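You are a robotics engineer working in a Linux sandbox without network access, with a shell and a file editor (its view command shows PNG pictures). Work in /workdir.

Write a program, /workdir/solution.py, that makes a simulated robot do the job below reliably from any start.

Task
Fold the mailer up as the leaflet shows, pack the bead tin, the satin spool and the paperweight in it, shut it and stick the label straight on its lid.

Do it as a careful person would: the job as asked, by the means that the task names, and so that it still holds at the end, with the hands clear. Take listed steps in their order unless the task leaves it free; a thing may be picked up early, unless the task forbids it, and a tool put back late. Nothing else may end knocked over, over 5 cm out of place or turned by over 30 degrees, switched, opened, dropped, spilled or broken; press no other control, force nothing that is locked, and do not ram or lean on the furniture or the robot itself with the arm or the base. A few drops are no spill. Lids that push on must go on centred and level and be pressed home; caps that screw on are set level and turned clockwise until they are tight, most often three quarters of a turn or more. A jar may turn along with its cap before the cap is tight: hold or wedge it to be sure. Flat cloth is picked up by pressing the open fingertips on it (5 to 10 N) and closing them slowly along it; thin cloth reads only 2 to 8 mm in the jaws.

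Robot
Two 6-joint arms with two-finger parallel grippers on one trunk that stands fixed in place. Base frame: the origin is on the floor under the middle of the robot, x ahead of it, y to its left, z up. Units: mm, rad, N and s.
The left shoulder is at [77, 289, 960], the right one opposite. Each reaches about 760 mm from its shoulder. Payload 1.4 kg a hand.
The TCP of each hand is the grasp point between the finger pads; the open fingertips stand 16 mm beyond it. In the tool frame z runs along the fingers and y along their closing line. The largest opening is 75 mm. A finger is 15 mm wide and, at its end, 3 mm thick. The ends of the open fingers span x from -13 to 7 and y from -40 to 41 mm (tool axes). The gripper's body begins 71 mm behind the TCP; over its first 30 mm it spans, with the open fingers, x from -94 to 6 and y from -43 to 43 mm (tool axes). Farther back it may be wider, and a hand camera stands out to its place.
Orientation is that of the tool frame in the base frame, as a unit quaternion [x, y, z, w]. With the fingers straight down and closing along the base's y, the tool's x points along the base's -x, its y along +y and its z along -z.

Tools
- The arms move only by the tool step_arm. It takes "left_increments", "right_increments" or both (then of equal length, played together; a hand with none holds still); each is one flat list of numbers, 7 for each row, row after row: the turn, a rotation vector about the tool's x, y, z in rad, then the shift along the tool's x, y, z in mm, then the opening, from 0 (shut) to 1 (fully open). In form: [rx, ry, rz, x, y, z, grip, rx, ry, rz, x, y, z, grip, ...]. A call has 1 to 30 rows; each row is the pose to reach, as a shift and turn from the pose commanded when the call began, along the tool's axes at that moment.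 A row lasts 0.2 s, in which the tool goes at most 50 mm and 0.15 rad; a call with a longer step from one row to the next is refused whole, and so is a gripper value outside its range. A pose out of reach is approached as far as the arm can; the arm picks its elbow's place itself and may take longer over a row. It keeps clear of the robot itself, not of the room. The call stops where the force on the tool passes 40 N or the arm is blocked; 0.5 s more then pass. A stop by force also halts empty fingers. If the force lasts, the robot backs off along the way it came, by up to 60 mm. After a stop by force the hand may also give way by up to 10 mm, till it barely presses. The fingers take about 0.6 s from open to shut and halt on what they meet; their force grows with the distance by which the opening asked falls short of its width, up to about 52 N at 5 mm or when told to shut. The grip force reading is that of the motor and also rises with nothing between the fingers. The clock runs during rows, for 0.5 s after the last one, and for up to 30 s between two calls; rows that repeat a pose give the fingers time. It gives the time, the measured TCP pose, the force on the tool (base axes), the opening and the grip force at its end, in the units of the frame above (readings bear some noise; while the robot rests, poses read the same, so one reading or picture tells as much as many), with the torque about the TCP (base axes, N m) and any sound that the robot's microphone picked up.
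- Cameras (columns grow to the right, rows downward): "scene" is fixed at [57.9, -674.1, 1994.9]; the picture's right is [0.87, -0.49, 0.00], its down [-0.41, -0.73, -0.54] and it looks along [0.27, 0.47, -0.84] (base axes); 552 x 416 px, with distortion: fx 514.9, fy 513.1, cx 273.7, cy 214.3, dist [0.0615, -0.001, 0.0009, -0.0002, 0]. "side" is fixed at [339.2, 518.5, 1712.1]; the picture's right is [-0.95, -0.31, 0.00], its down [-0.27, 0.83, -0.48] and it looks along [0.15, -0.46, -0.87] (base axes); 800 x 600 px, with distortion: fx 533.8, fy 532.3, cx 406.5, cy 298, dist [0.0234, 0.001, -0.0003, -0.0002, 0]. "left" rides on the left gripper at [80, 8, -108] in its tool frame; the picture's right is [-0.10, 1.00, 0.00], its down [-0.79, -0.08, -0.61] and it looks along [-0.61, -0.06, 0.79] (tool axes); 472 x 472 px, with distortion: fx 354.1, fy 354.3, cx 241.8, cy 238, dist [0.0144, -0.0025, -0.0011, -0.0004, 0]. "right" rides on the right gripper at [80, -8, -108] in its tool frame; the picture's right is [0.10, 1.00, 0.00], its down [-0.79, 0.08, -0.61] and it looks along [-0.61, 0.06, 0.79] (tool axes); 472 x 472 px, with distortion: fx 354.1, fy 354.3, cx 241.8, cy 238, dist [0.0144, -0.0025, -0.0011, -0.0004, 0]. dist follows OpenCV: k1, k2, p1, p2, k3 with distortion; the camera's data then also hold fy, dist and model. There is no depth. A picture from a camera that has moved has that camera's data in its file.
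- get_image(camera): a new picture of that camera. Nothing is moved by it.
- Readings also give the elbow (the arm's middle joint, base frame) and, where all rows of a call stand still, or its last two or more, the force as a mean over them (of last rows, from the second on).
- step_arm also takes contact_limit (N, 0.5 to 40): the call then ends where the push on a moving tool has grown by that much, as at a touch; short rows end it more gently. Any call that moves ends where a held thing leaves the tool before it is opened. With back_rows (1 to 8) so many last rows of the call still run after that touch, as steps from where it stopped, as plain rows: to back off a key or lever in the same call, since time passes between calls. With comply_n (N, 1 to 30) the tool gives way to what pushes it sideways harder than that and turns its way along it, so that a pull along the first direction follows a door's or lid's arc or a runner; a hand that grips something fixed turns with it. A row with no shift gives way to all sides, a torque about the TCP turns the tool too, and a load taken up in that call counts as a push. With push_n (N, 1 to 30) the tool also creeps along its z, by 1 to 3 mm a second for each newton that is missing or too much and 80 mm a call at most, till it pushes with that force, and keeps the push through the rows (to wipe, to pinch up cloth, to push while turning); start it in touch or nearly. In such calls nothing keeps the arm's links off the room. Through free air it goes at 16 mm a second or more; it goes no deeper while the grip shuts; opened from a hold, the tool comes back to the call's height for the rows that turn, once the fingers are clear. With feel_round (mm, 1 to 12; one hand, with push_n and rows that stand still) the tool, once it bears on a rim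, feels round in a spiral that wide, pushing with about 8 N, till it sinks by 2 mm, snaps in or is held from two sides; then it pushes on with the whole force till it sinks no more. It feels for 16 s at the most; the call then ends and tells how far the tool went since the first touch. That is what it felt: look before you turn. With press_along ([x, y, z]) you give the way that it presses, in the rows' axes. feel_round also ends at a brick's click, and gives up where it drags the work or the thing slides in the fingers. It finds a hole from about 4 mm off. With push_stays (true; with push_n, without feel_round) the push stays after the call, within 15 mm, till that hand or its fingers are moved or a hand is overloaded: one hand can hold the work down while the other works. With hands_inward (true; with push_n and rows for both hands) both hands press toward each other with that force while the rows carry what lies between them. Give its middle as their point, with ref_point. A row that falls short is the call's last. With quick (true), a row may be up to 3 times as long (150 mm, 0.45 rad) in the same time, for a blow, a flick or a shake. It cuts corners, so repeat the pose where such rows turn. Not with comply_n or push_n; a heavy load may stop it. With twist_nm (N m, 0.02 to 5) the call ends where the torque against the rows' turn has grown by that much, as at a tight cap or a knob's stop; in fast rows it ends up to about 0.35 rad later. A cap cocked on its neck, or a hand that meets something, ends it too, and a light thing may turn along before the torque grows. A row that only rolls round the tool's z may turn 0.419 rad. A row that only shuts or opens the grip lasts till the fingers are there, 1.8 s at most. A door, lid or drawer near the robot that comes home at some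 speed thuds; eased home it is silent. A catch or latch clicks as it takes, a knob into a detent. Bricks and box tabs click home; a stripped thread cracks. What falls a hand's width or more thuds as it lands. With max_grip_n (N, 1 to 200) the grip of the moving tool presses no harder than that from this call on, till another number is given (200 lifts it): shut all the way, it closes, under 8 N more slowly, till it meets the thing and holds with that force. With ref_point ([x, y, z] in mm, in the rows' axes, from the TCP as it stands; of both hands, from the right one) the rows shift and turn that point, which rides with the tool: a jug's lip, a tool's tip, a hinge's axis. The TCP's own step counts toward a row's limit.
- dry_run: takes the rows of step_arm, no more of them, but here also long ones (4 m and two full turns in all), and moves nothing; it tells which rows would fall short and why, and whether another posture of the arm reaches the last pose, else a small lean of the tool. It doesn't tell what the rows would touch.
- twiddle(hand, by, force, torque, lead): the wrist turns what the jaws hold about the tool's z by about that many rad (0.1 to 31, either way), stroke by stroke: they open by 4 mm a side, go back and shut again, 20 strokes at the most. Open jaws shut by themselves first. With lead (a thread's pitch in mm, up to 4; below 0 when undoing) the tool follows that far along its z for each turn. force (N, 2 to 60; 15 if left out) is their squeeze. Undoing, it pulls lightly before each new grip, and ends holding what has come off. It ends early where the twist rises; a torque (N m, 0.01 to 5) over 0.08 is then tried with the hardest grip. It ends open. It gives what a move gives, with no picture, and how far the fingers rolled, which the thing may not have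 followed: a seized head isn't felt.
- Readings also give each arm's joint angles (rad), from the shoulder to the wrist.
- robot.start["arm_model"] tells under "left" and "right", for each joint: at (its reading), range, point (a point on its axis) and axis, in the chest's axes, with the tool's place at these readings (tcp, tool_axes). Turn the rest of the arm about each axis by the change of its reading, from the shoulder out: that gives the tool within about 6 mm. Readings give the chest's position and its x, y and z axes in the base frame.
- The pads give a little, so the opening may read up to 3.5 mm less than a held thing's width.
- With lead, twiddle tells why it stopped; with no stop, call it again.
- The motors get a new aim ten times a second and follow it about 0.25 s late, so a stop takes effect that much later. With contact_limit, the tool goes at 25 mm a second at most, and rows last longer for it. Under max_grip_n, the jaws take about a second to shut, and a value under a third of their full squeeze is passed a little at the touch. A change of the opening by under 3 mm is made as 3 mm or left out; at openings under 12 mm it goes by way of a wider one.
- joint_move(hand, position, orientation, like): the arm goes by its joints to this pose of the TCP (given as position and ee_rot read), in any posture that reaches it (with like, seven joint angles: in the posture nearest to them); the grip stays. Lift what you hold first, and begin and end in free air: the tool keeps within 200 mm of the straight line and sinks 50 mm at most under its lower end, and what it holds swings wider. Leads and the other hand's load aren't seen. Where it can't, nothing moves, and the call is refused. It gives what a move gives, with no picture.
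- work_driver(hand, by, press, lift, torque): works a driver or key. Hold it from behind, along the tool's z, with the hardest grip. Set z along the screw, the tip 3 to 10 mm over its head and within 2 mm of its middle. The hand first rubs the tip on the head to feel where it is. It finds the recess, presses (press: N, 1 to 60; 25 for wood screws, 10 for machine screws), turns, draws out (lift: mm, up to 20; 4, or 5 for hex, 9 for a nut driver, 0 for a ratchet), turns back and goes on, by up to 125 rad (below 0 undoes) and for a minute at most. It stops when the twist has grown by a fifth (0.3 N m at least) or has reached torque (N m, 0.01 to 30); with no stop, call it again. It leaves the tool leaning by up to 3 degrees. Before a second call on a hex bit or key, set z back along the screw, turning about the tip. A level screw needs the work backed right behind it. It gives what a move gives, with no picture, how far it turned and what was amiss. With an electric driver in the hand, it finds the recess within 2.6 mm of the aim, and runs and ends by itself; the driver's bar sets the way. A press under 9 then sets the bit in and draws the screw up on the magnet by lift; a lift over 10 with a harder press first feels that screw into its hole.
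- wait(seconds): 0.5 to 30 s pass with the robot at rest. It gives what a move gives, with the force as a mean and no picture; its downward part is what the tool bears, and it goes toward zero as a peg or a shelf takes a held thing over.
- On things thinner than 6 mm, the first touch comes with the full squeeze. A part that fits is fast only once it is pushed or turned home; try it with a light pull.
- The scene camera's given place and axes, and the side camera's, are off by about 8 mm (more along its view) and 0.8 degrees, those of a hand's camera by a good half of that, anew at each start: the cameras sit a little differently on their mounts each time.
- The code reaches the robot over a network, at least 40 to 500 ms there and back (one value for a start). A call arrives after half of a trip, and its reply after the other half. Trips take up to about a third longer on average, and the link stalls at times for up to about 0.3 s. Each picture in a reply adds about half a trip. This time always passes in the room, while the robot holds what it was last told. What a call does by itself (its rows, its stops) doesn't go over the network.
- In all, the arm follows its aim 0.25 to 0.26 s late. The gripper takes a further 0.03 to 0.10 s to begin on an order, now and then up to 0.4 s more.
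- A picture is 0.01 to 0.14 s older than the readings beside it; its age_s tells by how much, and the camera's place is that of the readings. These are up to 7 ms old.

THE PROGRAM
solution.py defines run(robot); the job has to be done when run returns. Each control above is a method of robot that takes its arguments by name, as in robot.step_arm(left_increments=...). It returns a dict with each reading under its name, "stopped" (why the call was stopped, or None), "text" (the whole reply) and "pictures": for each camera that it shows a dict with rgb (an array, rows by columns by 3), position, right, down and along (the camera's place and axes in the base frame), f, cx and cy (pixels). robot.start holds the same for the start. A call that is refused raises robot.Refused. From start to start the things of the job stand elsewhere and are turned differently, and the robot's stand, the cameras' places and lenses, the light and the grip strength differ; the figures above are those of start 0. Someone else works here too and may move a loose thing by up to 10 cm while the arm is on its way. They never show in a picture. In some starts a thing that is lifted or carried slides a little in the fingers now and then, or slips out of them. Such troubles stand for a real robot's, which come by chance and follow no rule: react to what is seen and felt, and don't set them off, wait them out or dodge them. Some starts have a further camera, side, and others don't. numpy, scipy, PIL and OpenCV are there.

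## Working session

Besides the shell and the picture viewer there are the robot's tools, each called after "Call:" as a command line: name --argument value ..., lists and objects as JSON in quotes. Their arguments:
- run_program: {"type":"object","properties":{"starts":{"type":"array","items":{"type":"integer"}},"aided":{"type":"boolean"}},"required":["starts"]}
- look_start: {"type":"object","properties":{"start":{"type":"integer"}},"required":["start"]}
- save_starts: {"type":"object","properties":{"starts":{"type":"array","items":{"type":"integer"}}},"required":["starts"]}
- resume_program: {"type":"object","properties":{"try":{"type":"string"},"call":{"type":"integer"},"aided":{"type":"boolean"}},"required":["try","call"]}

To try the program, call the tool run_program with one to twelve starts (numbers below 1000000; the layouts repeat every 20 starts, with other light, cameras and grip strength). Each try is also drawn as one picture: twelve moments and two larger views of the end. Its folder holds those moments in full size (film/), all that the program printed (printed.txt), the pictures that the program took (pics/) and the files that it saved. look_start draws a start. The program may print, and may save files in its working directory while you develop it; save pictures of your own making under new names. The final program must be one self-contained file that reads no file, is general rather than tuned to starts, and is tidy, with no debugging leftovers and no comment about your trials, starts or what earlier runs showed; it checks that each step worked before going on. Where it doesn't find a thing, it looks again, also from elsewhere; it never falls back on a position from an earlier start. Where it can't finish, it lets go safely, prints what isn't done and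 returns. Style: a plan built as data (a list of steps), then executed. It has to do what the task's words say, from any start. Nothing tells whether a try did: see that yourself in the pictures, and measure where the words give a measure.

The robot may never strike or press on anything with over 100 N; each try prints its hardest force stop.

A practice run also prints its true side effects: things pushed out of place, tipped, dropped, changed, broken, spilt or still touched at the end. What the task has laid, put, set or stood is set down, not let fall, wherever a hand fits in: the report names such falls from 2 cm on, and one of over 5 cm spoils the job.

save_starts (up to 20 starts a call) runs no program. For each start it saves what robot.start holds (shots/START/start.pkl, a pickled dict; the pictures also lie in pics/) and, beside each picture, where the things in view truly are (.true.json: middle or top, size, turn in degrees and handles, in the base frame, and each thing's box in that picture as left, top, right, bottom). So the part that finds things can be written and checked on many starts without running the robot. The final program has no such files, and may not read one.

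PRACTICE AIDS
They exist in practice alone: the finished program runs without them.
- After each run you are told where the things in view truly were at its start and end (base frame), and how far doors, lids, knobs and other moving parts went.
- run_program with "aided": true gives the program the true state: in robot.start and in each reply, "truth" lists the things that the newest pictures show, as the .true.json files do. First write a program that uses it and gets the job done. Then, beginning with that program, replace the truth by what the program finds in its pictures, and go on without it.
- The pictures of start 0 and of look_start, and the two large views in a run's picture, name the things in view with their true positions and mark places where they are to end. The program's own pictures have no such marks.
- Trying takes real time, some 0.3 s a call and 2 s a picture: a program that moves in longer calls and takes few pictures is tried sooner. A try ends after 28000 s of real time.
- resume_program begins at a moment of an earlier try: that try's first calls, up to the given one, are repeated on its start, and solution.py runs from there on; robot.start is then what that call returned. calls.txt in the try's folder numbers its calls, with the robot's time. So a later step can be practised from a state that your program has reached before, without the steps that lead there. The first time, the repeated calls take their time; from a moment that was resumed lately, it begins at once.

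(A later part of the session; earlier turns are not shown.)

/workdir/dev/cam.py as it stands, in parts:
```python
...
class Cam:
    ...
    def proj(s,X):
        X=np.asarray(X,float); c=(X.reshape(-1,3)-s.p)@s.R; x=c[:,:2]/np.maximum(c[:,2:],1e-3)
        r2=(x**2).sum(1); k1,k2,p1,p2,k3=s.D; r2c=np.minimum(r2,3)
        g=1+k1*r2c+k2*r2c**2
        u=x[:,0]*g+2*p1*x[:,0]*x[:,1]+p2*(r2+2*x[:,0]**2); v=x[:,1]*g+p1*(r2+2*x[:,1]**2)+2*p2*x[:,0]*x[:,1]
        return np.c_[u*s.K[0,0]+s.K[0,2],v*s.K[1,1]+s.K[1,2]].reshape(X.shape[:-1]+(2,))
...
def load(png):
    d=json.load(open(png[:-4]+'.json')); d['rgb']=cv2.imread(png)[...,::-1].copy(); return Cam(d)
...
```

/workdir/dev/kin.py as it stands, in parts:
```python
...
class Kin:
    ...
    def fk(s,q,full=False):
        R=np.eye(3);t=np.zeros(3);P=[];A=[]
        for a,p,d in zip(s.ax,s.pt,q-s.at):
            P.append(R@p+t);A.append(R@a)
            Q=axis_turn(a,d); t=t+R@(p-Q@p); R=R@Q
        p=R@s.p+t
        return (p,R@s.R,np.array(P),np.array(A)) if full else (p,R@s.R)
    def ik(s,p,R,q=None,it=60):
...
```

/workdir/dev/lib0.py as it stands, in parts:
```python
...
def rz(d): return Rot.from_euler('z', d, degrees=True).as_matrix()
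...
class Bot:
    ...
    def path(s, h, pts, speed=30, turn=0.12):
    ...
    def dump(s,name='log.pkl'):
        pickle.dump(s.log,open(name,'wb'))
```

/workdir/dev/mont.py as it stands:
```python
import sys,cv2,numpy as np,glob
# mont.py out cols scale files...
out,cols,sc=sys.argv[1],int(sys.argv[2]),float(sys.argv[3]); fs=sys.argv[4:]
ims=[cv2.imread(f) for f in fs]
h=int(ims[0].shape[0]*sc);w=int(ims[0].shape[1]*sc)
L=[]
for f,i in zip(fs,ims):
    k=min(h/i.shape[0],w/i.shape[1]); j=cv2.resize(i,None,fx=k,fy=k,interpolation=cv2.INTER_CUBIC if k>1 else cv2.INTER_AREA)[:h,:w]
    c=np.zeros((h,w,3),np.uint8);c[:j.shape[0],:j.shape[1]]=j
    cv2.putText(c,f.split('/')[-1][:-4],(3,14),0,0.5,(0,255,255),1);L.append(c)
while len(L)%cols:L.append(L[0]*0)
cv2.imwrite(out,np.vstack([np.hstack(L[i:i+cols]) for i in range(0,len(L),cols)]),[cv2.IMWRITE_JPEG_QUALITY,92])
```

Call:
run_program --starts '[1,14]' --aided true

```text
start 1: the program ran to its end; ended at 207 s after 109 calls; force stops 0; side effects: none; picture: runs/005_start1/film.png
truly, at the start (base frame, mm): mailer middle [327.0, 89.0, 741.0], turned -99.0 degrees; bead tin middle [379.0, -203.0, 758.0], turned -76.0 degrees; mailer inside top [331.0, 89.0, 743.0], turned -99.0 degrees; satin spool middle [291.0, -215.0, 758.0], turned -76.0 degrees; paperweight middle [463.0, -178.0, 758.0], turned -70.0 degrees; label middle [277.0, 418.0, 815.0], turned -96.0 degrees; mailer right inner wall middle [298.0, -98.0, 741.0], turned to 0.0 degrees (shut 90.0, open 0.0); mailer right wall top middle [304.0, -64.0, 741.0], turned to 0.0 degrees (shut 90.0, open 0.0); mailer front wall middle [242.0, 102.0, 741.0], turned to 0.0 degrees (shut 90.0, open 0.0); mailer left outer wall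 middle [345.0, 208.0, 741.0], turned to -0.0 degrees (shut 90.0, open 0.0); mailer left front ear middle [260.0, 210.0, 741.0], turned to -0.0 degrees (shut 90.0, open 0.0); mailer right outer wall middle [309.0, -29.0, 741.0], turned to -0.0 degrees (shut 90.0, open 0.0); order picking board middle [378.0, -198.0, 744.0], turned -76.0 degrees; mailer back wall middle [411.0, 77.0, 741.0], turned to -0.0 degrees (shut 90.0, open 0.0); mailer left wall top middle [350.0, 243.0, 741.0], turned to 0.0 degrees (shut 90.0, open 0.0); mailer right back ear middle [394.0, -31.0, 741.0], turned to 0.0 degrees (shut 90.0, open 0.0)
truly, at the end (base frame, mm): mailer middle [327.0, 89.0, 741.0], turned -99.0 degrees; bead tin middle [379.0, -203.0, 758.0], turned -76.0 degrees; mailer inside top [331.0, 89.0, 743.0], turned -99.0 degrees; satin spool middle [291.0, -215.0, 758.0], turned -76.0 degrees; paperweight middle [463.0, -178.0, 758.0], turned -70.0 degrees; label middle [277.0, 418.0, 815.0], turned -96.0 degrees; mailer back wall middle [411.0, 77.0, 741.0], turned to -0.0 degrees (shut 90.0, open 0.0); mailer left back ear middle [426.0, 184.0, 741.0], turned to 0.0 degrees (shut 90.0, open 0.0); mailer lid middle [494.0, 64.0, 741.0], turned to -0.0 degrees (shut 90.0, open 0.0); mailer left outer wall middle [345.0, 208.0, 741.0], turned to -0.0 degrees (shut 90.0, open 0.0); mailer left lid wing middle [509.0, 163.0, 741.0], turned to 0.0 degrees (shut 90.0, open 0.0); mailer left wall top middle [350.0, 243.0, 741.0], turned to 0.0 degrees (shut 90.0, open 0.0); mailer right back ear middle [394.0, -31.0, 741.0], turned to 0.0 degrees (shut 90.0, open 0.0); mailer front wall middle [242.0, 102.0, 741.0], turned to 0.0 degrees (shut 90.0, open 0.0); mailer left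 inner wall middle [355.0, 276.0, 741.0], turned to 0.0 degrees (shut 90.0, open 0.0); mailer left front ear middle [260.0, 210.0, 741.0], turned to -0.0 degrees (shut 90.0, open 0.0)
truly, parts that move: mailer right inner wall turns from 90 (shut) to 0 (open) degrees: 0 at the start, 0 to 0 on the way, 0 at the end; mailer right wall top turns from 90 (shut) to 0 (open) degrees: 0 at the start, 0 to 0 on the way, 0 at the end; mailer front wall turns from 90 (shut) to 0 (open) degrees: 0 at the start, 0 to 0 on the way, 0 at the end; mailer left outer wall turns from 90 (shut) to 0 (open) degrees: -0 at the start, -0 to -0 on the way, -0 at the end; mailer left front ear turns from 90 (shut) to 0 (open) degrees: -0 at the start, -0 to -0 on the way, -0 at the end; mailer right outer wall turns from 90 (shut) to 0 (open) degrees: -0 at the start, -0 to -0 on the way, -0 at the end; mailer back wall turns from 90 (shut) to 0 (open) degrees: -0 at the start, -0 to -0 on the way, -0 at the end; mailer left wall top turns from 90 (shut) to 0 (open) degrees: 0 at the start, 0 to 0 on the way, 0 at the end
.7, 1.2] open 0.0 42.6 q [0.86, 1.061, 0.0, 0.675, 1.347, 1.604, 0.803]
 right t 144.0 p [404.9  40.4 857.6] err [-1.3  1.2 -2.5] rerr [-0.3  0.5  0.4] F [-2.6, -1.7, -0.1] open 0.0 43.0 q [0.744, 0.726, 0.0, 1.318, 0.93, 1.728, 1.628]
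 right t 146.8 p [293.6 111.4 928.4] err [ 3.6  0.4 -0.2] rerr [ 0.  -0.  -0.5] F [-0.9, -1.9, -1.9] open 0.0 43.6 q [1.0, 0.73, 0.0, 1.023, 1.279, 1.677, 1.529]
 right t 149.6 p [369.5  82.2 927.1] err [-0.  1.  1.] rerr [ 0.1 -0.5  0.4] F [-5.2, -3.4, -1.8] open 0.0 42.5 q [0.709, 0.815, 0.0, 0.97, 1.292, 1.285, 1.695]
 right t 152.5 p [336.6   3.1 896.8] err [ 0.5 -1.4 -2.3] rerr [-0.2  0.5 -0.5] F [-2.7, -2.7, -1.0] open 0.0 42.5 q [0.721, 0.698, 0.0, 1.229, 1.225, 1.487, 0.815]
 right t 155.3 p [291.8  24.9 908. ] err [ 0.   0.  -1.2] rerr [-0.3  0.5  0.2] F [2.0, 2.1, 0.0] open 0.0 43.3 q [0.84, 0.218, 0.0, 1.932, 0.677, 1.564, 1.742]
 right t 158.1 p [433.  -40.9 923.9] err [ 0.4 -2.4 -0. ] rerr [ 0.  -0.5 -0.1] F [4.8, 1.8, -0.6] open 0.0 42.9 q [0.361, 0.705, 0.0, 1.232, 1.161, 1.122, 1.351]
 right t 161.0 p [319.9 112.2 876.8] err [ 0.2 -1.7 -4.7] rerr [-0.1  0.4  0.2] F [-4.4, -5.7, -1.0] open 0.0 42.9 q [0.885, 0.728, 0.0, 1.278, 0.948, 1.47, 1.48]
 right t 164.0 p [425.   53.4 850.7] err [0.  1.1 2.6] rerr [-0.1 -0.2 -0.1] F [-4.4, -2.6, -0.2] open 0.0 43.4 q [0.661, 0.894, 0.0, 1.079, 0.894, 1.403, 0.66]
 right t 168.3 p [322.7 -24.9 919.3] err [ 0.5 -0.3 -1.2] rerr [-0.3  0.2  0.1] F [0.2, 0.3, -0.8] open 0.0 43.2 q [0.527, 0.347, 0.0, 1.789, 0.99, 1.155, 1.874]
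 left t 180.5 p [398.6 109.4 790.9] err [-1.4 -0.6  0.9] rerr [-0.6  0.5 -0.2] F [-0.6, 0.0, 1.7] open 0.0 39.1 q [0.457, 0.777, 0.0, 1.518, 0.85, 1.557, 0.454]
 left t 186.2 p [399.8 111.  787.5] err [-0.2  1.  -2.5] rerr [0.2 0.4 0.5] F [1.2, -1.7, -0.3] open 75.0 0.1 q [0.6, 0.735, 0.0, 1.609, 0.805, 1.569, -0.963]
 left t 190.8 p [398.7 110.9 787. ] err [-1.3  0.9 -3. ] rerr [0.2 0.2 0.2] F [2.6, -1.3, 0.4] open 0.0 41.4 q [0.602, 0.73, 0.0, 1.621, 0.796, 1.571, -0.967]
 left t 195.1 p [399.9 109.4 791.5] err [-0.1 -0.6  1.5] rerr [-0.2 -0.2 -0.4] F [-1.9, 1.6, 0.5] open 0.0 41.8 q [0.539, 0.785, 0.0, 1.497, 0.855, 1.569, -0.253]
 left t 202.1 p [397.8 109.8 788.1] err [-2.2 -0.2 -1.9] rerr [ 0.1  0.6 -0.5] F [1.0, -0.8, -0.6] open 0.0 41.6 q [0.407, 0.595, 0.0, 1.855, 0.7, 1.569, 1.969]
 left t 206.8 p [398.3 109.9 788.6] err [-1.7 -0.1 -1.4] rerr [-0.2  0.3 -0.2] F [0.4, -1.7, -0.4] open 75.0 0.1 q [0.407, 0.592, 0.0, 1.857, 0.696, 1.567, 1.972]

start 14: the program ran to its end; ended at 170 s after 109 calls; force stops 0; side effects: none; picture: runs/005_start14/film.png
truly, at the start (base frame, mm): mailer middle [356.0, 108.0, 741.0], turned -88.0 degrees; bead tin middle [399.0, -214.0, 758.0], turned -74.0 degrees; mailer inside top [360.0, 108.0, 743.0], turned -88.0 degrees; satin spool middle [312.0, -230.0, 758.0], turned -74.0 degrees; paperweight middle [482.0, -185.0, 758.0], turned -68.0 degrees; label middle [371.0, 424.0, 815.0], turned -107.0 degrees; mailer left outer wall middle [352.0, 228.0, 741.0], turned to -0.0 degrees (shut 90.0, open 0.0); mailer left wall top middle [350.0, 263.0, 741.0], turned to 0.0 degrees (shut 90.0, open 0.0); mailer left front ear middle [268.0, 213.0, 741.0], turned to -0.0 degrees (shut 90.0, open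 0.0); mailer left back ear middle [436.0, 220.0, 741.0], turned to 0.0 degrees (shut 90.0, open 0.0); mailer front wall middle [271.0, 105.0, 741.0], turned to 0.0 degrees (shut 90.0, open 0.0); mailer left inner wall middle [349.0, 297.0, 741.0], turned to 0.0 degrees (shut 90.0, open 0.0); mailer back wall middle [442.0, 111.0, 741.0], turned to -0.0 degrees (shut 90.0, open 0.0); mailer left lid wing middle [522.0, 215.0, 741.0], turned to 0.0 degrees (shut 90.0, open 0.0); mailer lid middle [526.0, 115.0, 741.0], turned to -0.0 degrees (shut 90.0, open 0.0); mailer right outer wall middle [361.0, -12.0, 741.0], turned to -0.0 degrees (shut 90.0, open 0.0)
truly, at the end (base frame, mm): mailer middle [356.0, 108.0, 741.0], turned -88.0 degrees; bead tin middle [399.0, -214.0, 758.0], turned -74.0 degrees; mailer inside top [360.0, 108.0, 743.0], turned -88.0 degrees; satin spool middle [312.0, -230.0, 758.0], turned -74.0 degrees; paperweight middle [482.0, -185.0, 758.0], turned -68.0 degrees; label middle [371.0, 424.0, 815.0], turned -107.0 degrees; mailer back wall middle [442.0, 111.0, 741.0], turned to -0.0 degrees (shut 90.0, open 0.0); mailer right back ear middle [445.0, 3.0, 741.0], turned to 0.0 degrees (shut 90.0, open 0.0); mailer right outer wall middle [361.0, -12.0, 741.0], turned to -0.0 degrees (shut 90.0, open 0.0); mailer front wall middle [271.0, 105.0, 741.0], turned to 0.0 degrees (shut 90.0, open 0.0); mailer left back ear middle [436.0, 220.0, 741.0], turned to 0.0 degrees (shut 90.0, open 0.0); mailer lid middle [526.0, 115.0, 741.0], turned to -0.0 degrees (shut 90.0, open 0.0); mailer left outer wall middle [352.0, 228.0, 741.0], turned to -0.0 degrees (shut 90.0, open 0.0); mailer right inner wall middle [364.0, -81.0, 741.0], turned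 to 0.0 degrees (shut 90.0, open 0.0); mailer right wall top middle [362.0, -47.0, 741.0], turned to 0.0 degrees (shut 90.0, open 0.0); mailer right front ear middle [277.0, -4.0, 741.0], turned to -0.0 degrees (shut 90.0, open 0.0)
truly, parts that move: mailer left outer wall turns from 90 (shut) to 0 (open) degrees: -0 at the start, -0 to -0 on the way, -0 at the end; mailer left wall top turns from 90 (shut) to 0 (open) degrees: 0 at the start, 0 to 0 on the way, 0 at the end; mailer left front ear turns from 90 (shut) to 0 (open) degrees: -0 at the start, -0 to -0 on the way, -0 at the end; mailer left back ear turns from 90 (shut) to 0 (open) degrees: 0 at the start, 0 to 0 on the way, 0 at the end; mailer front wall turns from 90 (shut) to 0 (open) degrees: 0 at the start, 0 to 0 on the way, 0 at the end; mailer left inner wall turns from 90 (shut) to 0 (open) degrees: 0 at the start, 0 to 0 on the way, 0 at the end; mailer back wall turns from 90 (shut) to 0 (open) degrees: -0 at the start, -0 to -0 on the way, -0 at the end; mailer left lid wing turns from 90 (shut) to 0 (open) degrees: 0 at the start, 0 to 0 on the way, 0 at the end
0, 0.7] open 0.0 40.6 q [0.534, 0.475, 0.0, 1.602, 1.045, 1.157, 1.88]
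 right t 116.1 p [380.9  60.4 844.7] err [ 1.3 -0.2  1.1] rerr [ 0.5 -0.2 -0.4] F [-5.1, -3.4, -0.1] open 0.0 40.9 q [0.639, 1.031, 0.0, 0.929, 1.306, 1.22, 1.637]
 right t 118.4 p [423.   22.8 872.7] err [-1.7 -0.1 -2.9] rerr [-0.2  0.6 -0.1] F [-11.2, -5.4, -2.6] open 0.0 41.0 q [0.531, 0.972, 0.0, 0.916, 1.29, 1.243, 1.443]
 right t 122.1 p [300.5  30.6 929.3] err [-0.2  0.5 -1.3] rerr [-0.1  0.4 -0.3] F [5.1, 6.0, 1.0] open 0.0 40.7 q [0.881, 0.538, 0.0, 1.332, 1.138, 1.604, 0.768]
 right t 124.4 p [435.1  48.5 902.7] err [-1.1  0.7  2.4] rerr [ 0.1 -0.6  0.4] F [7.0, 6.2, 1.1] open 0.0 40.6 q [0.656, 0.871, 0.0, 0.904, 1.189, 1.546, 1.424]
 right t 126.5 p [344.2  56.2 888.7] err [ 1.3 -0.9  0.4] rerr [-0.1 -0.2 -0.3] F [-8.3, -7.6, -1.8] open 0.0 40.6 q [0.766, 0.946, 0.0, 0.841, 1.349, 1.363, 0.628]
 right t 130.2 p [329.5 110.9 893.7] err [0.1 0.2 1.3] rerr [ 0.2  0.1 -0.3] F [5.6, 10.4, 1.3] open 0.0 40.8 q [1.094, 1.084, 0.0, 0.543, 1.381, 1.901, 0.08]
 right t 132.4 p [417.3  -2.3 871.5] err [ 0.   0.7 -1.9] rerr [-0.3  0.2 -0.2] F [5.7, 4.1, 1.3] open 0.0 41.1 q [0.6, 0.937, 0.0, 0.902, 1.21, 1.276, -0.101]
 right t 136.0 p [347.4  10.9 870.9] err [-1.   0.2 -2.5] rerr [-0.2  0.1  0.2] F [3.0, 2.1, -0.7] open 0.0 40.7 q [0.539, 0.604, 0.0, 1.653, 0.871, 1.061, 1.702]
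 right t 138.2 p [354.8  72.9 912.1] err [-0.5 -1.5 -3.8] rerr [-0.6  0.7  0.1] F [1.5, 0.3, -2.7] open 0.0 41.0 q [0.855, 0.541, 0.0, 1.428, 0.869, 1.698, 1.492]
 left t 147.8 p [398.2 108.5 794. ] err [-1.8 -1.5  4. ] rerr [-0.6  0.5 -0.2] F [-1.4, 0.2, -0.6] open 0.0 37.3 q [0.461, 0.77, 0.0, 1.518, 0.855, 1.559, 0.457]
 left t 152.5 p [400.2 110.3 787.9] err [ 0.2  0.3 -2.1] rerr [0.2 0.3 0.4] F [-0.5, 0.3, -0.4] open 75.0 0.0 q [0.6, 0.735, 0.0, 1.607, 0.806, 1.571, -0.962]
 left t 156.6 p [400.5 110.3 787.9] err [ 0.5  0.3 -2.1] rerr [0.1 0.2 0.2] F [1.5, -0.8, -0.6] open 0.0 41.2 q [0.6, 0.733, 0.0, 1.611, 0.801, 1.569, -0.967]
 left t 159.9 p [400.3 109.2 791.3] err [ 0.3 -0.8  1.3] rerr [-0.2 -0.3 -0.4] F [-1.8, 0.6, 0.3] open 0.0 40.7 q [0.539, 0.785, 0.0, 1.497, 0.853, 1.571, -0.253]
 left t 166.0 p [399.1 109.9 787.6] err [-0.9 -0.1 -2.4] rerr [ 0.1  0.4 -0.6] F [2.8, -0.7, -0.1] open 0.0 40.7 q [0.407, 0.599, 0.0, 1.85, 0.7, 1.571, 1.965]
 left t 169.8 p [398.5 110.4 788.1] err [-1.5  0.4 -1.9] rerr [ 0.3  0.3 -0.3] F [-0.2, 0.7, -0.1] open 75.0 0.0 q [0.407, 0.595, 0.0, 1.852, 0.703, 1.573, 1.972]
```

```bash
cd /workdir; d=$(ls -d runs/* | tail -1); python3 dev/mont.py v/m.jpg 3 1 $(ls $d/pics/*_right.png | tail -6)
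```

```text
(no output)
```

View /workdir/v/m.jpg

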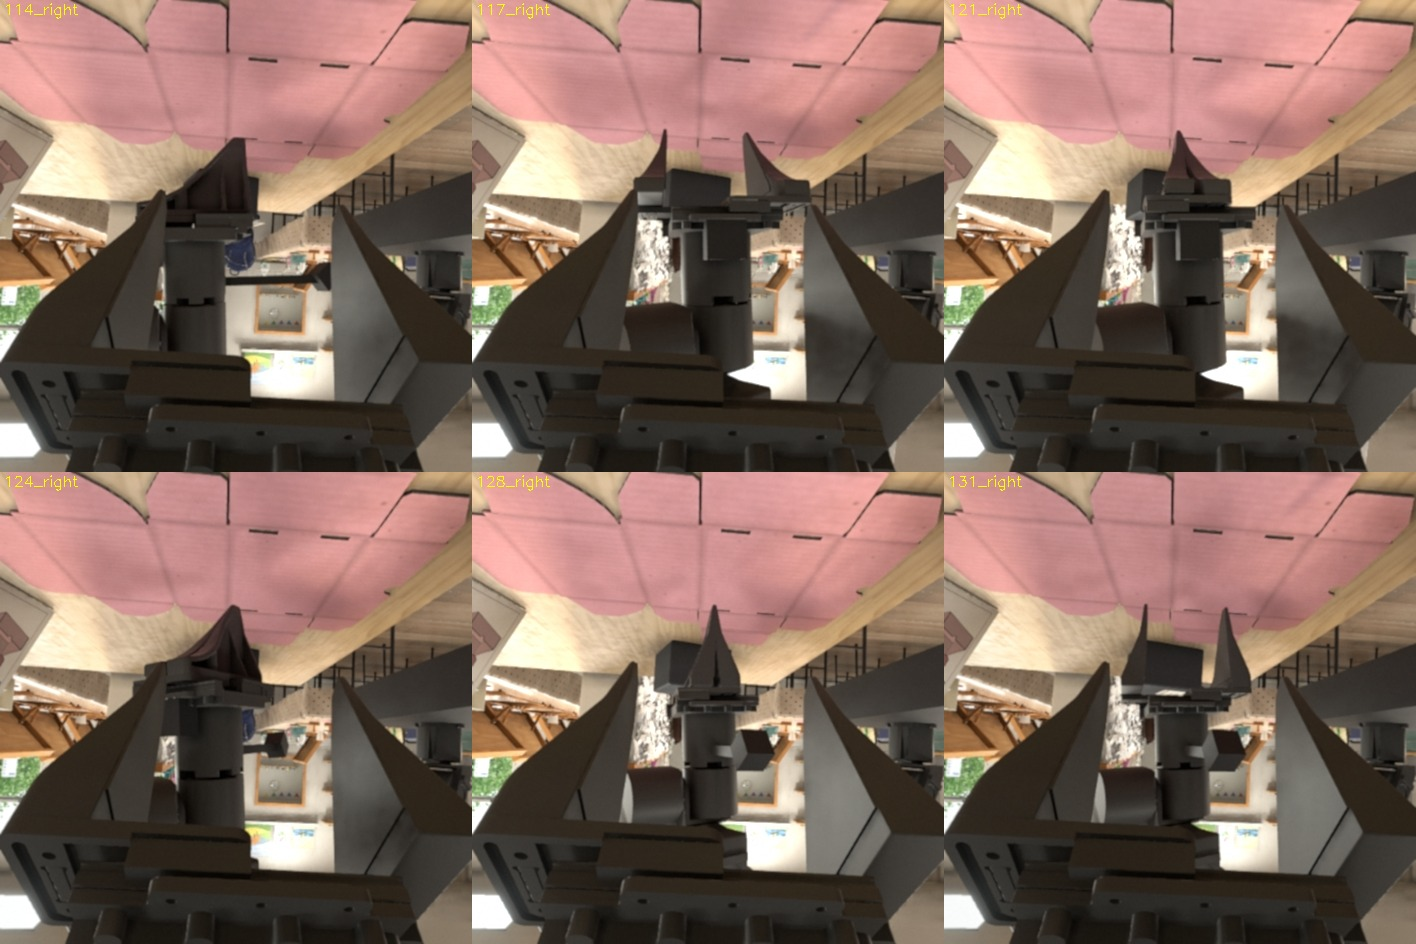

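```bash
cd /workdir; cat > t1.py <<'E'
import sys;sys.path.insert(0,'dev')
from cam import *;from lib0 import *
L=pickle.load(open('runs/005_start14/log.pkl','rb'))
idx=[i for i,r in enumerate(L) if 'taken' in r][-6:]
ims=[]
for k,(i,tip) in enumerate(zip(idx,[(239,139),None,(235,131),(234,134),(242,133),None])):
    if k not in(0,4,5,2):continue
    c=Cam(L[i]['pictures']['right']);r=L[i-1];p=np.array(r['left_position']);R=Rot.from_quat(r['left_ee_rot']).as_matrix()
    if tip: off=np.array(tip)-c.proj(p+R@[0,0,16])
    S=3;a=np.arange(-110,110,1/S);z=np.arange(-170,30,1/S);Z,A=np.meshgrid(z,a,indexing='ij')
    P=np.stack([A,A*0,Z] if k==0 else [A*0,A,Z],-1)@R.T+p
    uv=(c.proj(P)+off).astype(np.float32);im=cv2.remap(c.rgb,uv[...,0],uv[...,1],cv2.INTER_CUBIC)[...,::-1]
    im=(255*(im/255.)**.55).astype(np.uint8).copy()
    for x in range(-100,101,20):
        for zz in range(-160,21,20): cv2.circle(im,(int((x+110)*S),int((zz+170)*S)),2 if x*zz else 3,(0,255,0) if x*zz else (0,0,255),-1)
    ims.append(im)
cv2.imwrite('v/m.jpg',np.vstack([np.hstack(ims[:2]),np.hstack(ims[2:])]))
E
python3 t1.py
```

```text
(no output)
```

View /workdir/v/m.jpg

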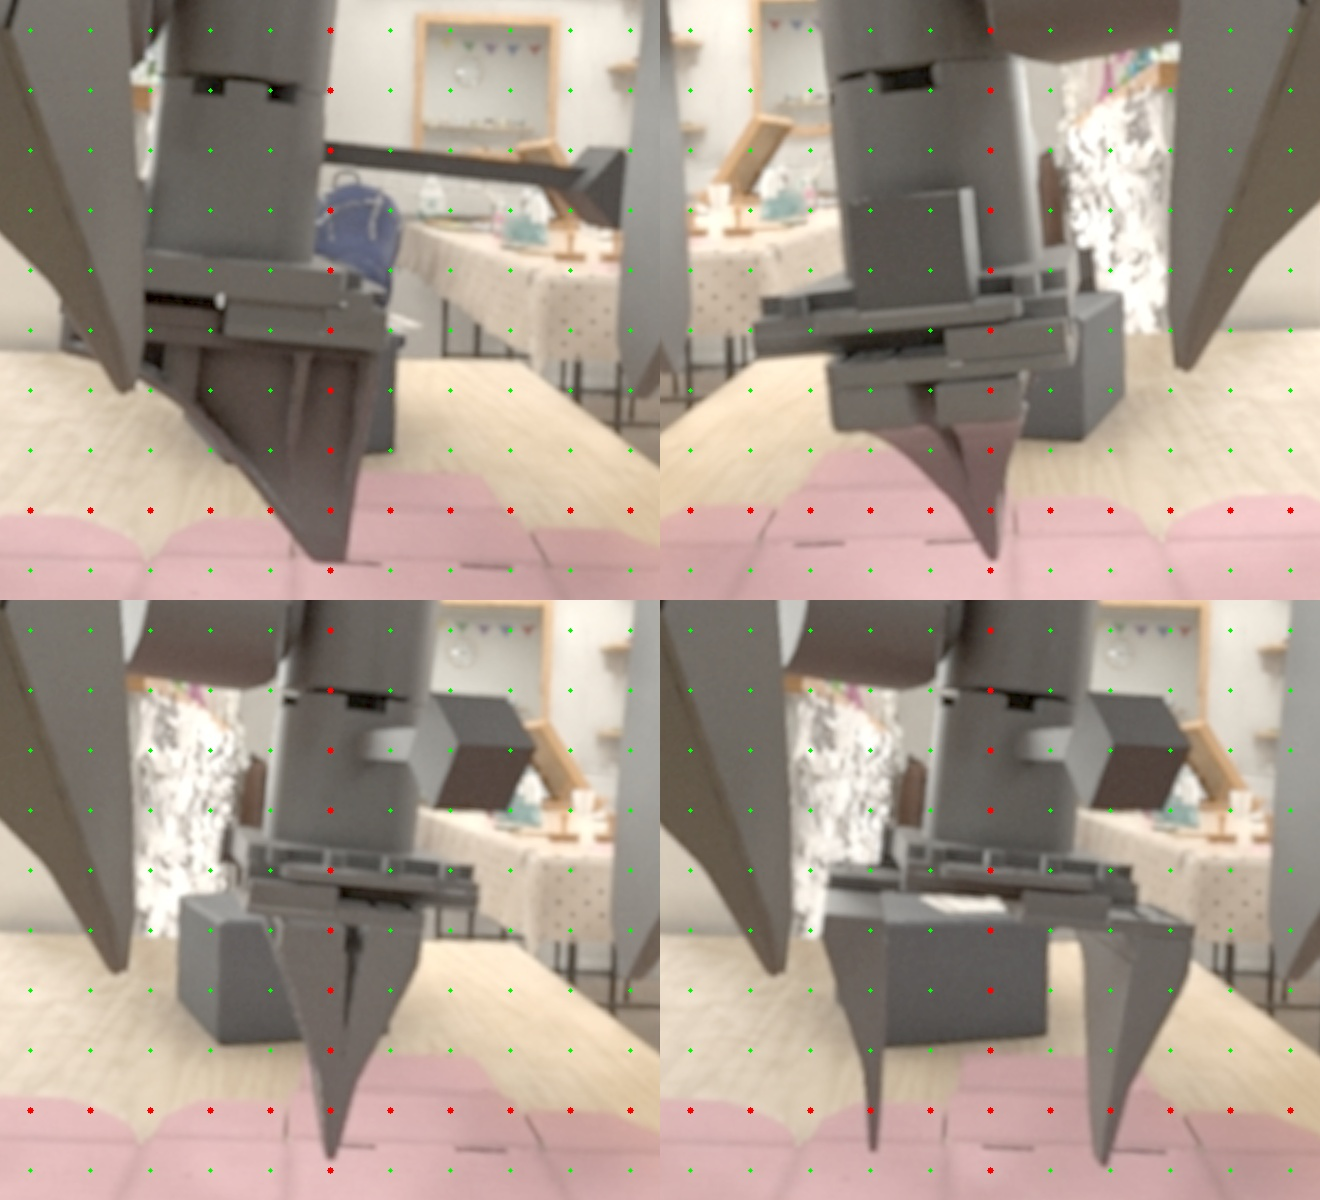

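```bash
cd /workdir; cat > dev/shape.py <<'E'
import numpy as np,cv2
from scipy.ndimage import map_coordinates
from scipy.optimize import least_squares
from scipy.spatial.transform import Rotation as Rot
HALF=[[(-106.6,0),(-108,5.4),(-112,9.4),(-117.4,10.8),(-117.4,86)],[(-115,89),(-114,108.6),(-99.1,135.1),(-61,135.1)],[(-55.8,137),(-55.8,151)],
[(-51.6,160),(-48.6,219.4),(-41,219.4)],[(-15,219.4),(15,219.4)],[(41,219.4),(48.6,219.4),(51.6,160)],[(55.8,151),(55.8,137)],[(61,135.1),(99.1,135.1),(114,108.6),(115,92)],
[(122.2,92),(129.4,103),(138.7,113),(162.8,131),(196.1,131),(214.9,78.2)],[(226,72.8),(265,72.5),(278.5,58),(278.5,0)],
[(17.7,79.9),(38.8,79.9),(38.8,83.5),(17.7,83.5),(17.7,79.9)],[(-38.8,79.9),(-17.7,79.9),(-17.7,83.5),(-38.8,83.5),(-38.8,79.9)]]
def samples(step=3):
    X=[];N=[]
    for l in HALF:
        l=np.array(l,float)
        for a,b in zip(l,l[1:]):
            n=max(1,int(np.linalg.norm(b-a)/step));t=(np.arange(n)+1)/(n+1); d=(b-a)/np.linalg.norm(b-a)
            X.append(a+t[:,None]*(b-a)); N.append(np.tile([-d[1],d[0]],(n,1)))
    X=np.vstack(X);N=np.vstack(N)
    return np.vstack([X,X*[1,-1]]),np.vstack([N,N*[1,-1]])
def prep(c):
    f=np.log(c.rgb.astype(np.float32)+4); c.k=f[...,0]+f[...,2]-2*f[...,1]
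    c.bad=cv2.dilate(cv2.morphologyEx((c.rgb.max(2)<75).astype(np.uint8),cv2.MORPH_OPEN,np.ones((5,5))),np.ones((7,7)))
def moved(c,x):
    import copy;d=copy.copy(c);d.R=Rot.from_rotvec(x[:3]/100).as_matrix()@c.R;d.p=c.p+x[3:];return d
def match(c,W,WN,rad):
    u=c.proj(W);T=np.cross(WN,[0,0,1]);v=c.proj(W+T*.5)-u;v/=np.linalg.norm(v,axis=1)[:,None]+1e-9;n=np.c_[-v[:,1],v[:,0]]
    n*=np.sign(((c.proj(W+WN)-u)*n).sum(1))[:,None]
    t=np.arange(-rad,rad+.1,.5);G=u[:,None]+t[None,:,None]*n[:,None]
    f=lambda I,o=1,cv=0:map_coordinates(I,[G[...,1],G[...,0]],order=o,cval=cv)
    bad=f(c.bad,0,1)>0
    I=f(c.k);g=np.zeros_like(I);g[:,3:-3]=(I[:,:-6]-I[:,6:]);b=np.zeros_like(bad);b[:,3:-3]=bad[:,:-6]|bad[:,6:];g[b]=0;thr=.2
    j=np.argmax(g*(1-.3*abs(t)/rad),1);ok=g[np.arange(len(j)),j]>thr
    w=np.clip(g-.6*g[np.arange(len(j)),j][:,None],0,None)*(abs(t[None]-t[j][:,None])<3);tt=(w*t).sum(1)/(w.sum(1)+1e-9)
    return ok,u+tt[:,None]*n,n
def pnp(c,W,WN,starts,rads=(30,20,12,8,5,4)):
    best=None
    for x in starts:
        for rad in rads:
            ok,m,n=match(moved(c,x),W,WN,rad)
            s=least_squares(lambda x:np.r_[((moved(c,x).proj(W[ok])-m[ok])*n[ok]).sum(1),x[:3]/(4 if rad>5 else 30),x[3:]/(8 if rad>5 else 60)],x,loss='cauchy',f_scale=rad/5,max_nfev=8);x=s.x
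        sc=(abs(s.fun[:-6])<1).sum()
        if best is None or sc>best[0]:best=(sc,x,ok,m,n,s.jac)
    return best
E
cat > calib1.py <<'E'
import sys;sys.path.insert(0,'dev')
from cam import *;from lib0 import *;from shape import *
for run in sys.argv[1:]:
    L=pickle.load(open(f'runs/{run}/log.pkl','rb'));m=L[0]['truth'][0]
    X,N=samples();R0=rz(m['yaw']+90);W=np.c_[X,X[:,0]*0]@R0.T+[*m['centre'][:2],742.2];WN=np.c_[N,N[:,0]*0]@R0.T
    out=[]
    for i,r in enumerate(L[:-12]):
        if 'taken' not in r: continue
        h,=r['pictures'];c=Cam(r['pictures'][h]);prep(c)
        sc,x,ok,mm,n,J=pnp(c,W,WN,[np.r_[c.R@[a,b,0],0,0,0] for a in(-6,0,6) for b in (-6,0,6)])
        out.append(dict(h=h,c=c,x=x,W=W[ok],m=mm[ok],n=n[ok],r=L[i-1],rp=L[i-3] if i>3 else L[0],sc=sc));c.k=c.bad=None
        print(h,sc,ok.sum(),x,end=' | ')
    pickle.dump((L[0],out),open(f'v/cal_{run}.pkl','wb'));print()
E
python3 calib1.py 005_start1 > v/o1 & python3 calib1.py 005_start14 >v/o2; wait; cat v/o1 v/o2
```

```text
left 190 190 [ 6.   1.8  2.1 10.6 -1.4 -7.7] | left 313 314 [ 6.  -1.2  2.9  2.6 -4.8  2.1] | left 241 241 [ 5.7  0.5  2.4  7.6 -6.5 -1.1] | left 212 213 [ 6.9 -2.   2.1  0.7 -5.4  4.7] | left 209 212 [ 5.2  1.8  3.   0.5 -7.   3.5] | left 213 215 [ 5.3  2.2  2.9  2.  -7.1  4.1] | left 181 181 [ 5.8  1.6  2.3 10.4  1.4 -8.9] | left 164 164 [ 5.   4.2  0.8 11.8 -5.7 -4.6] | left 188 189 [ 6.5 -1.7  1.5 10.1  2.3 -9.6] | left 155 155 [ 6.1  2.7  1.4 10.5 -3.2 -8.1] | left 204 206 [ 5.4  1.4  3.3 11.7 -1.6 -4.5] | left 172 172 [ 7.8  0.4  2.3  1.4 -6.4  7.2] | left 210 210 [ 5.2  4.3  1.5 10.2 -4.6 -9.3] | left 207 208 [ 6.   3.4  3.3 12.2 -4.5 -4.4] | left 173 174 [  6.1   3.8   0.9   8.3 -11.8   7.7] | left 179 184 [ 6.2  2.4  3.3 11.6 -3.2 -7.7] | left 278 278 [ 6.5  1.2  3.1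  0.4 -5.7  5.8] | left 167 167 [ 4.9  3.9  1.5 11.6 -4.2 -5.8] | left 195 196 [ 7.3 -0.   3.2 -2.  -3.9  4.6] | left 157 157 [ 4.   5.1  1.5 12.3 -5.6 -6.7] | left 167 170 [ 4.1  1.9  3.5 11.1  0.9 -5.7] | left 261 263 [  4.5   5.    1.6  11.8 -10.1   1.8] | right 245 247 [ -4.7   7.2  -3.1  13.8 -10.7   5.6] | right 208 209 [ -4.5   8.1  -2.4  11.1 -10.4   5.3] | right 129 132 [ -4.5   7.2  -3.3  14.5 -12.8   2.5] | right 188 189 [ -4.4   7.3  -3.2  13.1 -12.5   1.3] | right 211 212 [-5.   7.  -3.2 11.2 -9.9  1.8] | right 146 148 [-4.2  7.1 -2.9 12.2 -9.4  4.2] | right 307 309 [ -5.4   6.   -3.4  10.4 -11.6  11.6] | right 197 197 [ -5.8   7.2  -2.6  11.1 -14.3   6.3] | right 164 165 [ -5.3   6.8  -2.8  12.  -10.1   4.3] | right 190 192 [ -5.3   7.9  -2.2  11.2 -12.3  -0.2] | right 248 251 [ -6.2   6.7  -3.2  13.1 -13.    4.8] | right 152 157 [ -3.5   7.9  -2.6  14.6 -10.1   5.3] | right 215 216 [ -5.7   6.2  -3.3   9.6 -12.2   8.9] | right 149 149 [ -4.5   7.1  -2.5   5.5 -11.2   1.8] | right 294 296 [ -6.6   5.5  -3.2  10.8 -12.5   2.2] | right 276 279 [ -5.2   7.4  -2.6  13.1 -10.8   2.5] | right 169 171 [-5.   6.4 -3.5 10.3 -9.2 10.7] | right 215 215 [ -5.3   7.1  -2.7   9.4 -13.3   0.2] | right 218 219 [-2.5  8.6 -2.6 12.6 -8.8  7.4] | right 220 221 [ -6.2   6.7  -2.8  11.6 -13.1   3.1] | right 182 186 [ -4.5   7.7  -2.5   5.9 -13.1   9.7] | right 169 170 [ -3.2   8.2  -2.5  14.5 -11.2   2.3] | right 211 213 [ -1.    9.8  -1.4   0.6 -15.3  -0.6] | right 225 227 [ -1.    9.7  -1.5   0.  -15.6  -0.4] | 
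left 177 178 [ -0.3 -10.   -8.4 -19.1  -4.3  -1.9] | left 248 249 [-2.2 -7.  -7.6 -5.7 -9.  -2.6] | left 249 250 [ -1.   -7.9  -8.2 -10.7  -3.3  -5.3] | left 202 202 [ -3.6  -6.6  -7.9  -6.6 -14.1  -2.1] | left 266 273 [ 0.9 -8.2 -7.8 -3.1 -7.1  3.3] | left 246 248 [ 0.6 -9.1 -7.8 -3.1 -4.5 -0.4] | left 252 253 [ -0.6 -10.3  -8.3 -20.9  -6.5   0.8] | left 163 165 [  0.5 -12.   -8.2 -22.9  -3.6  -7. ] | left 251 253 [ -4.3  -7.6  -8.4 -18.6  -8.8   1.1] | left 302 303 [ -2.2  -8.7  -7.5 -15.6  -5.2  -2.7] | left 154 157 [ -1.2 -11.4  -8.2 -21.7  -4.5  -2.5] | left 248 250 [ -0.   -8.9  -7.4 -13.9  -3.1  -3.4] | left 198 198 [ -2.6  -9.1  -8.1  -1.7 -10.4  -1.7] | left 211 212 [  0.2 -11.5  -7.4 -16.9  -2.7  -6.3] | left 166 168 [ -0.3 -10.7  -7.1 -18.5  -3.7  -3. ] | left 282 284 [-0.7 -8.7 -7.6 -3.  -9.   1.9] | left 175 179 [  1.  -11.6  -8.3 -21.7  -3.7  -4.6] | left 209 213 [ -1.9  -8.3  -7.5  -4.1 -13.2   3.6] | left 145 149 [  2.4 -11.3  -8.1 -22.6  -6.1  -3. ] | left 186 189 [  1.9  -8.7  -6.9 -15.5  -4.6   0.3] | left 234 235 [  1.5 -11.5  -6.2 -19.9  -6.5   3.4] | left 226 226 [  2.1 -11.6  -8.1 -16.3   0.1 -11.2] | right 185 186 [-6.3  1.6  3.9 -4.3 -8.7  3.6] | right 226 229 [-5.6  1.6  4.  -5.8 -3.1  1.1] | right 222 223 [-5.2  2.   3.9 -5.8 -2.5  2.1] | right 209 211 [-6.3  0.7  3.3 -2.8 -8.9  1. ] | right 194 194 [-5.3  1.4  4.8 -7.  -2.9  2.3] | right 254 255 [-6.2  0.9  3.7 -4.7 -9.1  1.8] | right 145 147 [ -6.3   2.6   4.2 -11.3  -2.8  -0.8] | right 210 211 [-5.9  1.8  4.5 -2.1 -8.   8. ] | right 251 253 [-6.5  1.3  3.2 -6.1 -4.2 -1.8] | right 225 227 [-4.7  2.2  4.  -6.1  0.4  2.6] | right 240 244 [-6.3  0.9  3.9 -5.8 -7.2  0.9] | right 187 189 [ -6.5   1.8   3.7  -4.8 -11.4   3.8] | right 175 175 [-4.   1.4  4.5 -6.3  1.2  1.9] | right 120 120 [-4.1  1.3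  4.4 -4.  -1.3  3.8] | right 175 179 [-4.8  2.   4.6 -7.3 -0.2  2.3] | right 292 293 [ -6.7   1.5   3.6   0.7 -11.6   7.6] | right 169 169 [-6.5  2.1  4.1 -9.9 -3.4  0. ] | right 284 284 [ -5.6   1.    4.3   2.7 -10.7   8. ] | right 253 255 [ -7.5   0.2   3.3   6.4 -10.4  14.9] | right 231 235 [ -6.    1.7   4.    5.4 -11.2   8.1] | right 175 175 [-4.3  1.2  4.3 -4.7  0.2  2.3] | right 280 280 [-6.9  1.6  3.1 -6.7 -7.1 -1.6] | right 301 305 [-5.3  1.3  2.3  8.9 -8.9  1.1] | right 299 302 [-5.3  1.3  2.2  8.7 -8.9  1.1] | 
```

```bash
cd /workdir; cat > calib2.py <<'E'
import sys,copy;sys.path.insert(0,'dev')
from cam import *;from lib0 import *;from shape import *;from kin import *
def geo(k,q):
    p,R,P,A=k.fk(q,True)
    # unit masses at elbow, wrist, hand
    cm=[(P[2],1),(P[3],2),(p-R@[44,0,110],5)]
    T=np.zeros((3,6))
    for a,(c,j) in enumerate(cm):
        for i in range(j+1): T[a,i]=np.cross(c-P[i],[0,0,-1])@A[i]/1000
    return T
for run in ('005_start1','005_start14'):
  S,out=pickle.load(open(f'v/cal_{run}.pkl','rb'))
  for h in('left','right'):
    k=Kin(S,h);O=[o for o in out if o['h']==h][:22]
    for o in O:
        o['q']=np.array(o['r'][h+'_joint angles'])[k.idx];o['T']=geo(k,o['q']);o['s']=np.sign(o['q']-np.array(o['rp'][h+'_joint angles'])[k.idx])
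    p,R=k.fk(O[0]['q']);mp=np.mean([k.fk(o['q'])[1].T@(o['c'].p-k.fk(o['q'])[0]) for o in O],0);mR=Rot.from_matrix([k.fk(o['q'])[1].T@o['c'].R for o in O]).mean().as_matrix()
    for o in O: o['q2']=k.ik(o['c'].p-o['c'].R@mR.T@mp,o['c'].R@mR.T,o['q'])[0]
    def model(v,o):
        q=o['q2']+v[:6]/100+v[18:24]/100*(o['T'][2]*1.0+o['T'][1]*1.2+o['T'][0]*1.5)+v[24:30]/100*o['s']+v[30:36]/100*(o['q']-k.at)
        p,R=k.fk(q);B=Rot.from_rotvec(v[12:15]/100).as_matrix();c0=np.array([380,100,740])
        p=B@(p-c0)+c0+v[15:18];R=B@R
        c=copy.copy(o['c']);c.p=p+R@(mp+v[9:12]);c.R=R@Rot.from_rotvec(v[6:9]/100).as_matrix()@mR
        return c
    for name,pr in dict(off=[10]*6+[1]*3+[5]*3+[1e-3,1e-3,1]+[1,1,1e-3]+[1e-3]*18,base=[10]*6+[1]*3+[5]*3+[10]*3+[50]*3+[1e-3]*18,
          grav=[10]*6+[1]*3+[5]*3+[10]*3+[50]*3+[10]*6+[1e-3]*12,back=[10]*6+[1]*3+[5]*3+[10]*3+[50]*3+[10]*6+[1]*6+[1e-3]*6,gain=[10]*6+[1]*3+[5]*3+[10]*3+[50]*3+[10]*6+[1]*6+[2]*6).items():
        pr=np.array(pr)
        f=lambda u:np.concatenate([((model(u*pr,o).proj(o['W'][::3])-o['m'][::3])*o['n'][::3]).sum(1) for o in O]+[u*3])
        s=least_squares(f,np.zeros(36),loss='soft_l1',max_nfev=12);v=s.x*pr
        tip=mR.T@([0,0,16]-mp);E=np.array([(lambda a,b:a.p+a.R@tip-b.p-b.R@tip)(model(v,o),moved(o['c'],o['x'])) for o in O])
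        print(run,h,name,'px',np.sqrt(np.mean(s.fun**2)).round(2),'tip',E.std(0),'dq',v[:6],'mt',v[6:12],'base',v[12:18],'g',v[18:24],'bl',v[24:30],v[30:])
E
time python3 calib2.py
```

```text
005_start1 left off px 1.89 tip [1.  0.9 0.8] dq [ 0.6 -0.9  3.7  1.8  4.2  4.6] mt [ 0.3  0.1  0.  -2.9 -2.9 -3.6] base [ 0.  -0.  -1.2 16.2 -5.2 -0. ] g [-0.  0.  0.  0. -0. -0.] bl [-0. -0. -0.  0.  0. -0.] [-0.  0. -0. -0.  0.  0.]
005_start1 left base px 0.84 tip [0.9 1.3 0.4] dq [0.6 4.3 0.5 3.5 3.7 4.2] mt [ 0.4 -0.   0.  -3.  -2.1 -7. ] base [-0.7 -4.  -1.  18.4 -5.9  6.7] g [-0.  0.  0.  0. -0.  0.] bl [-0. -0. -0. -0.  0. -0.] [-0.  0. -0. -0.  0. -0.]
005_start1 left grav px 0.69 tip [0.6 0.6 0.5] dq [0.5 1.8 1.1 3.1 3.5 4.2] mt [ 0.3  0.4  0.  -4.4 -2.4 -0.3] base [-0.4 -3.4 -0.9 18.1 -5.6 11.2] g [-0.   0.9  0.6 18.1 34.2 -0. ] bl [-0. -0.  0.  0.  0. -0.] [-0.  0.  0. -0. -0. -0.]
005_start1 left back px 0.49 tip [0.3 0.4 0.4] dq [0.6 1.4 0.9 3.3 3.7 4.2] mt [ 0.4  0.2  0.  -3.7 -2.  -0.1] base [-0.1 -2.5 -1.  15.5 -4.5  7.6] g [-0.   0.7  0.2 17.9 22.  -0. ] bl [-0.2 -0.1 -0.   0.  -0.  -0. ] [-0.  0.  0. -0. -0.  0.]
005_start1 left gain px 0.45 tip [0.4 0.4 0.4] dq [ 0.4  1.3 -0.9  3.8  3.7  4.2] mt [ 0.4  0.2  0.  -3.6 -1.8 -0.9] base [ 0.  -2.4 -1.  15.  -4.6  4.1] g [-0.   0.4  2.4  7.5  1.2 -0. ] bl [-0.2 -0.1 -0.   0.  -0.  -0. ] [-0.2  0.5  0.1 -0.8 -0.9  0. ]Traceback (most recent call last):
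  File "/workdir/calib2.py", line 16, in <module>
    o['q']=np.array(o['r'][h+'_joint angles'])[k.idx];o['T']=geo(k,o['q']);o['s']=np.sign(o['q']-np.array(o['rp'][h+'_joint angles'])[k.idx])
                                                                                                          ~~~~~~~^^^^^^^^^^^^^^^^^^^
KeyError: 'right_joint angles'

real	0m7.351s
user	0m12.748s
sys	0m0.080s
```

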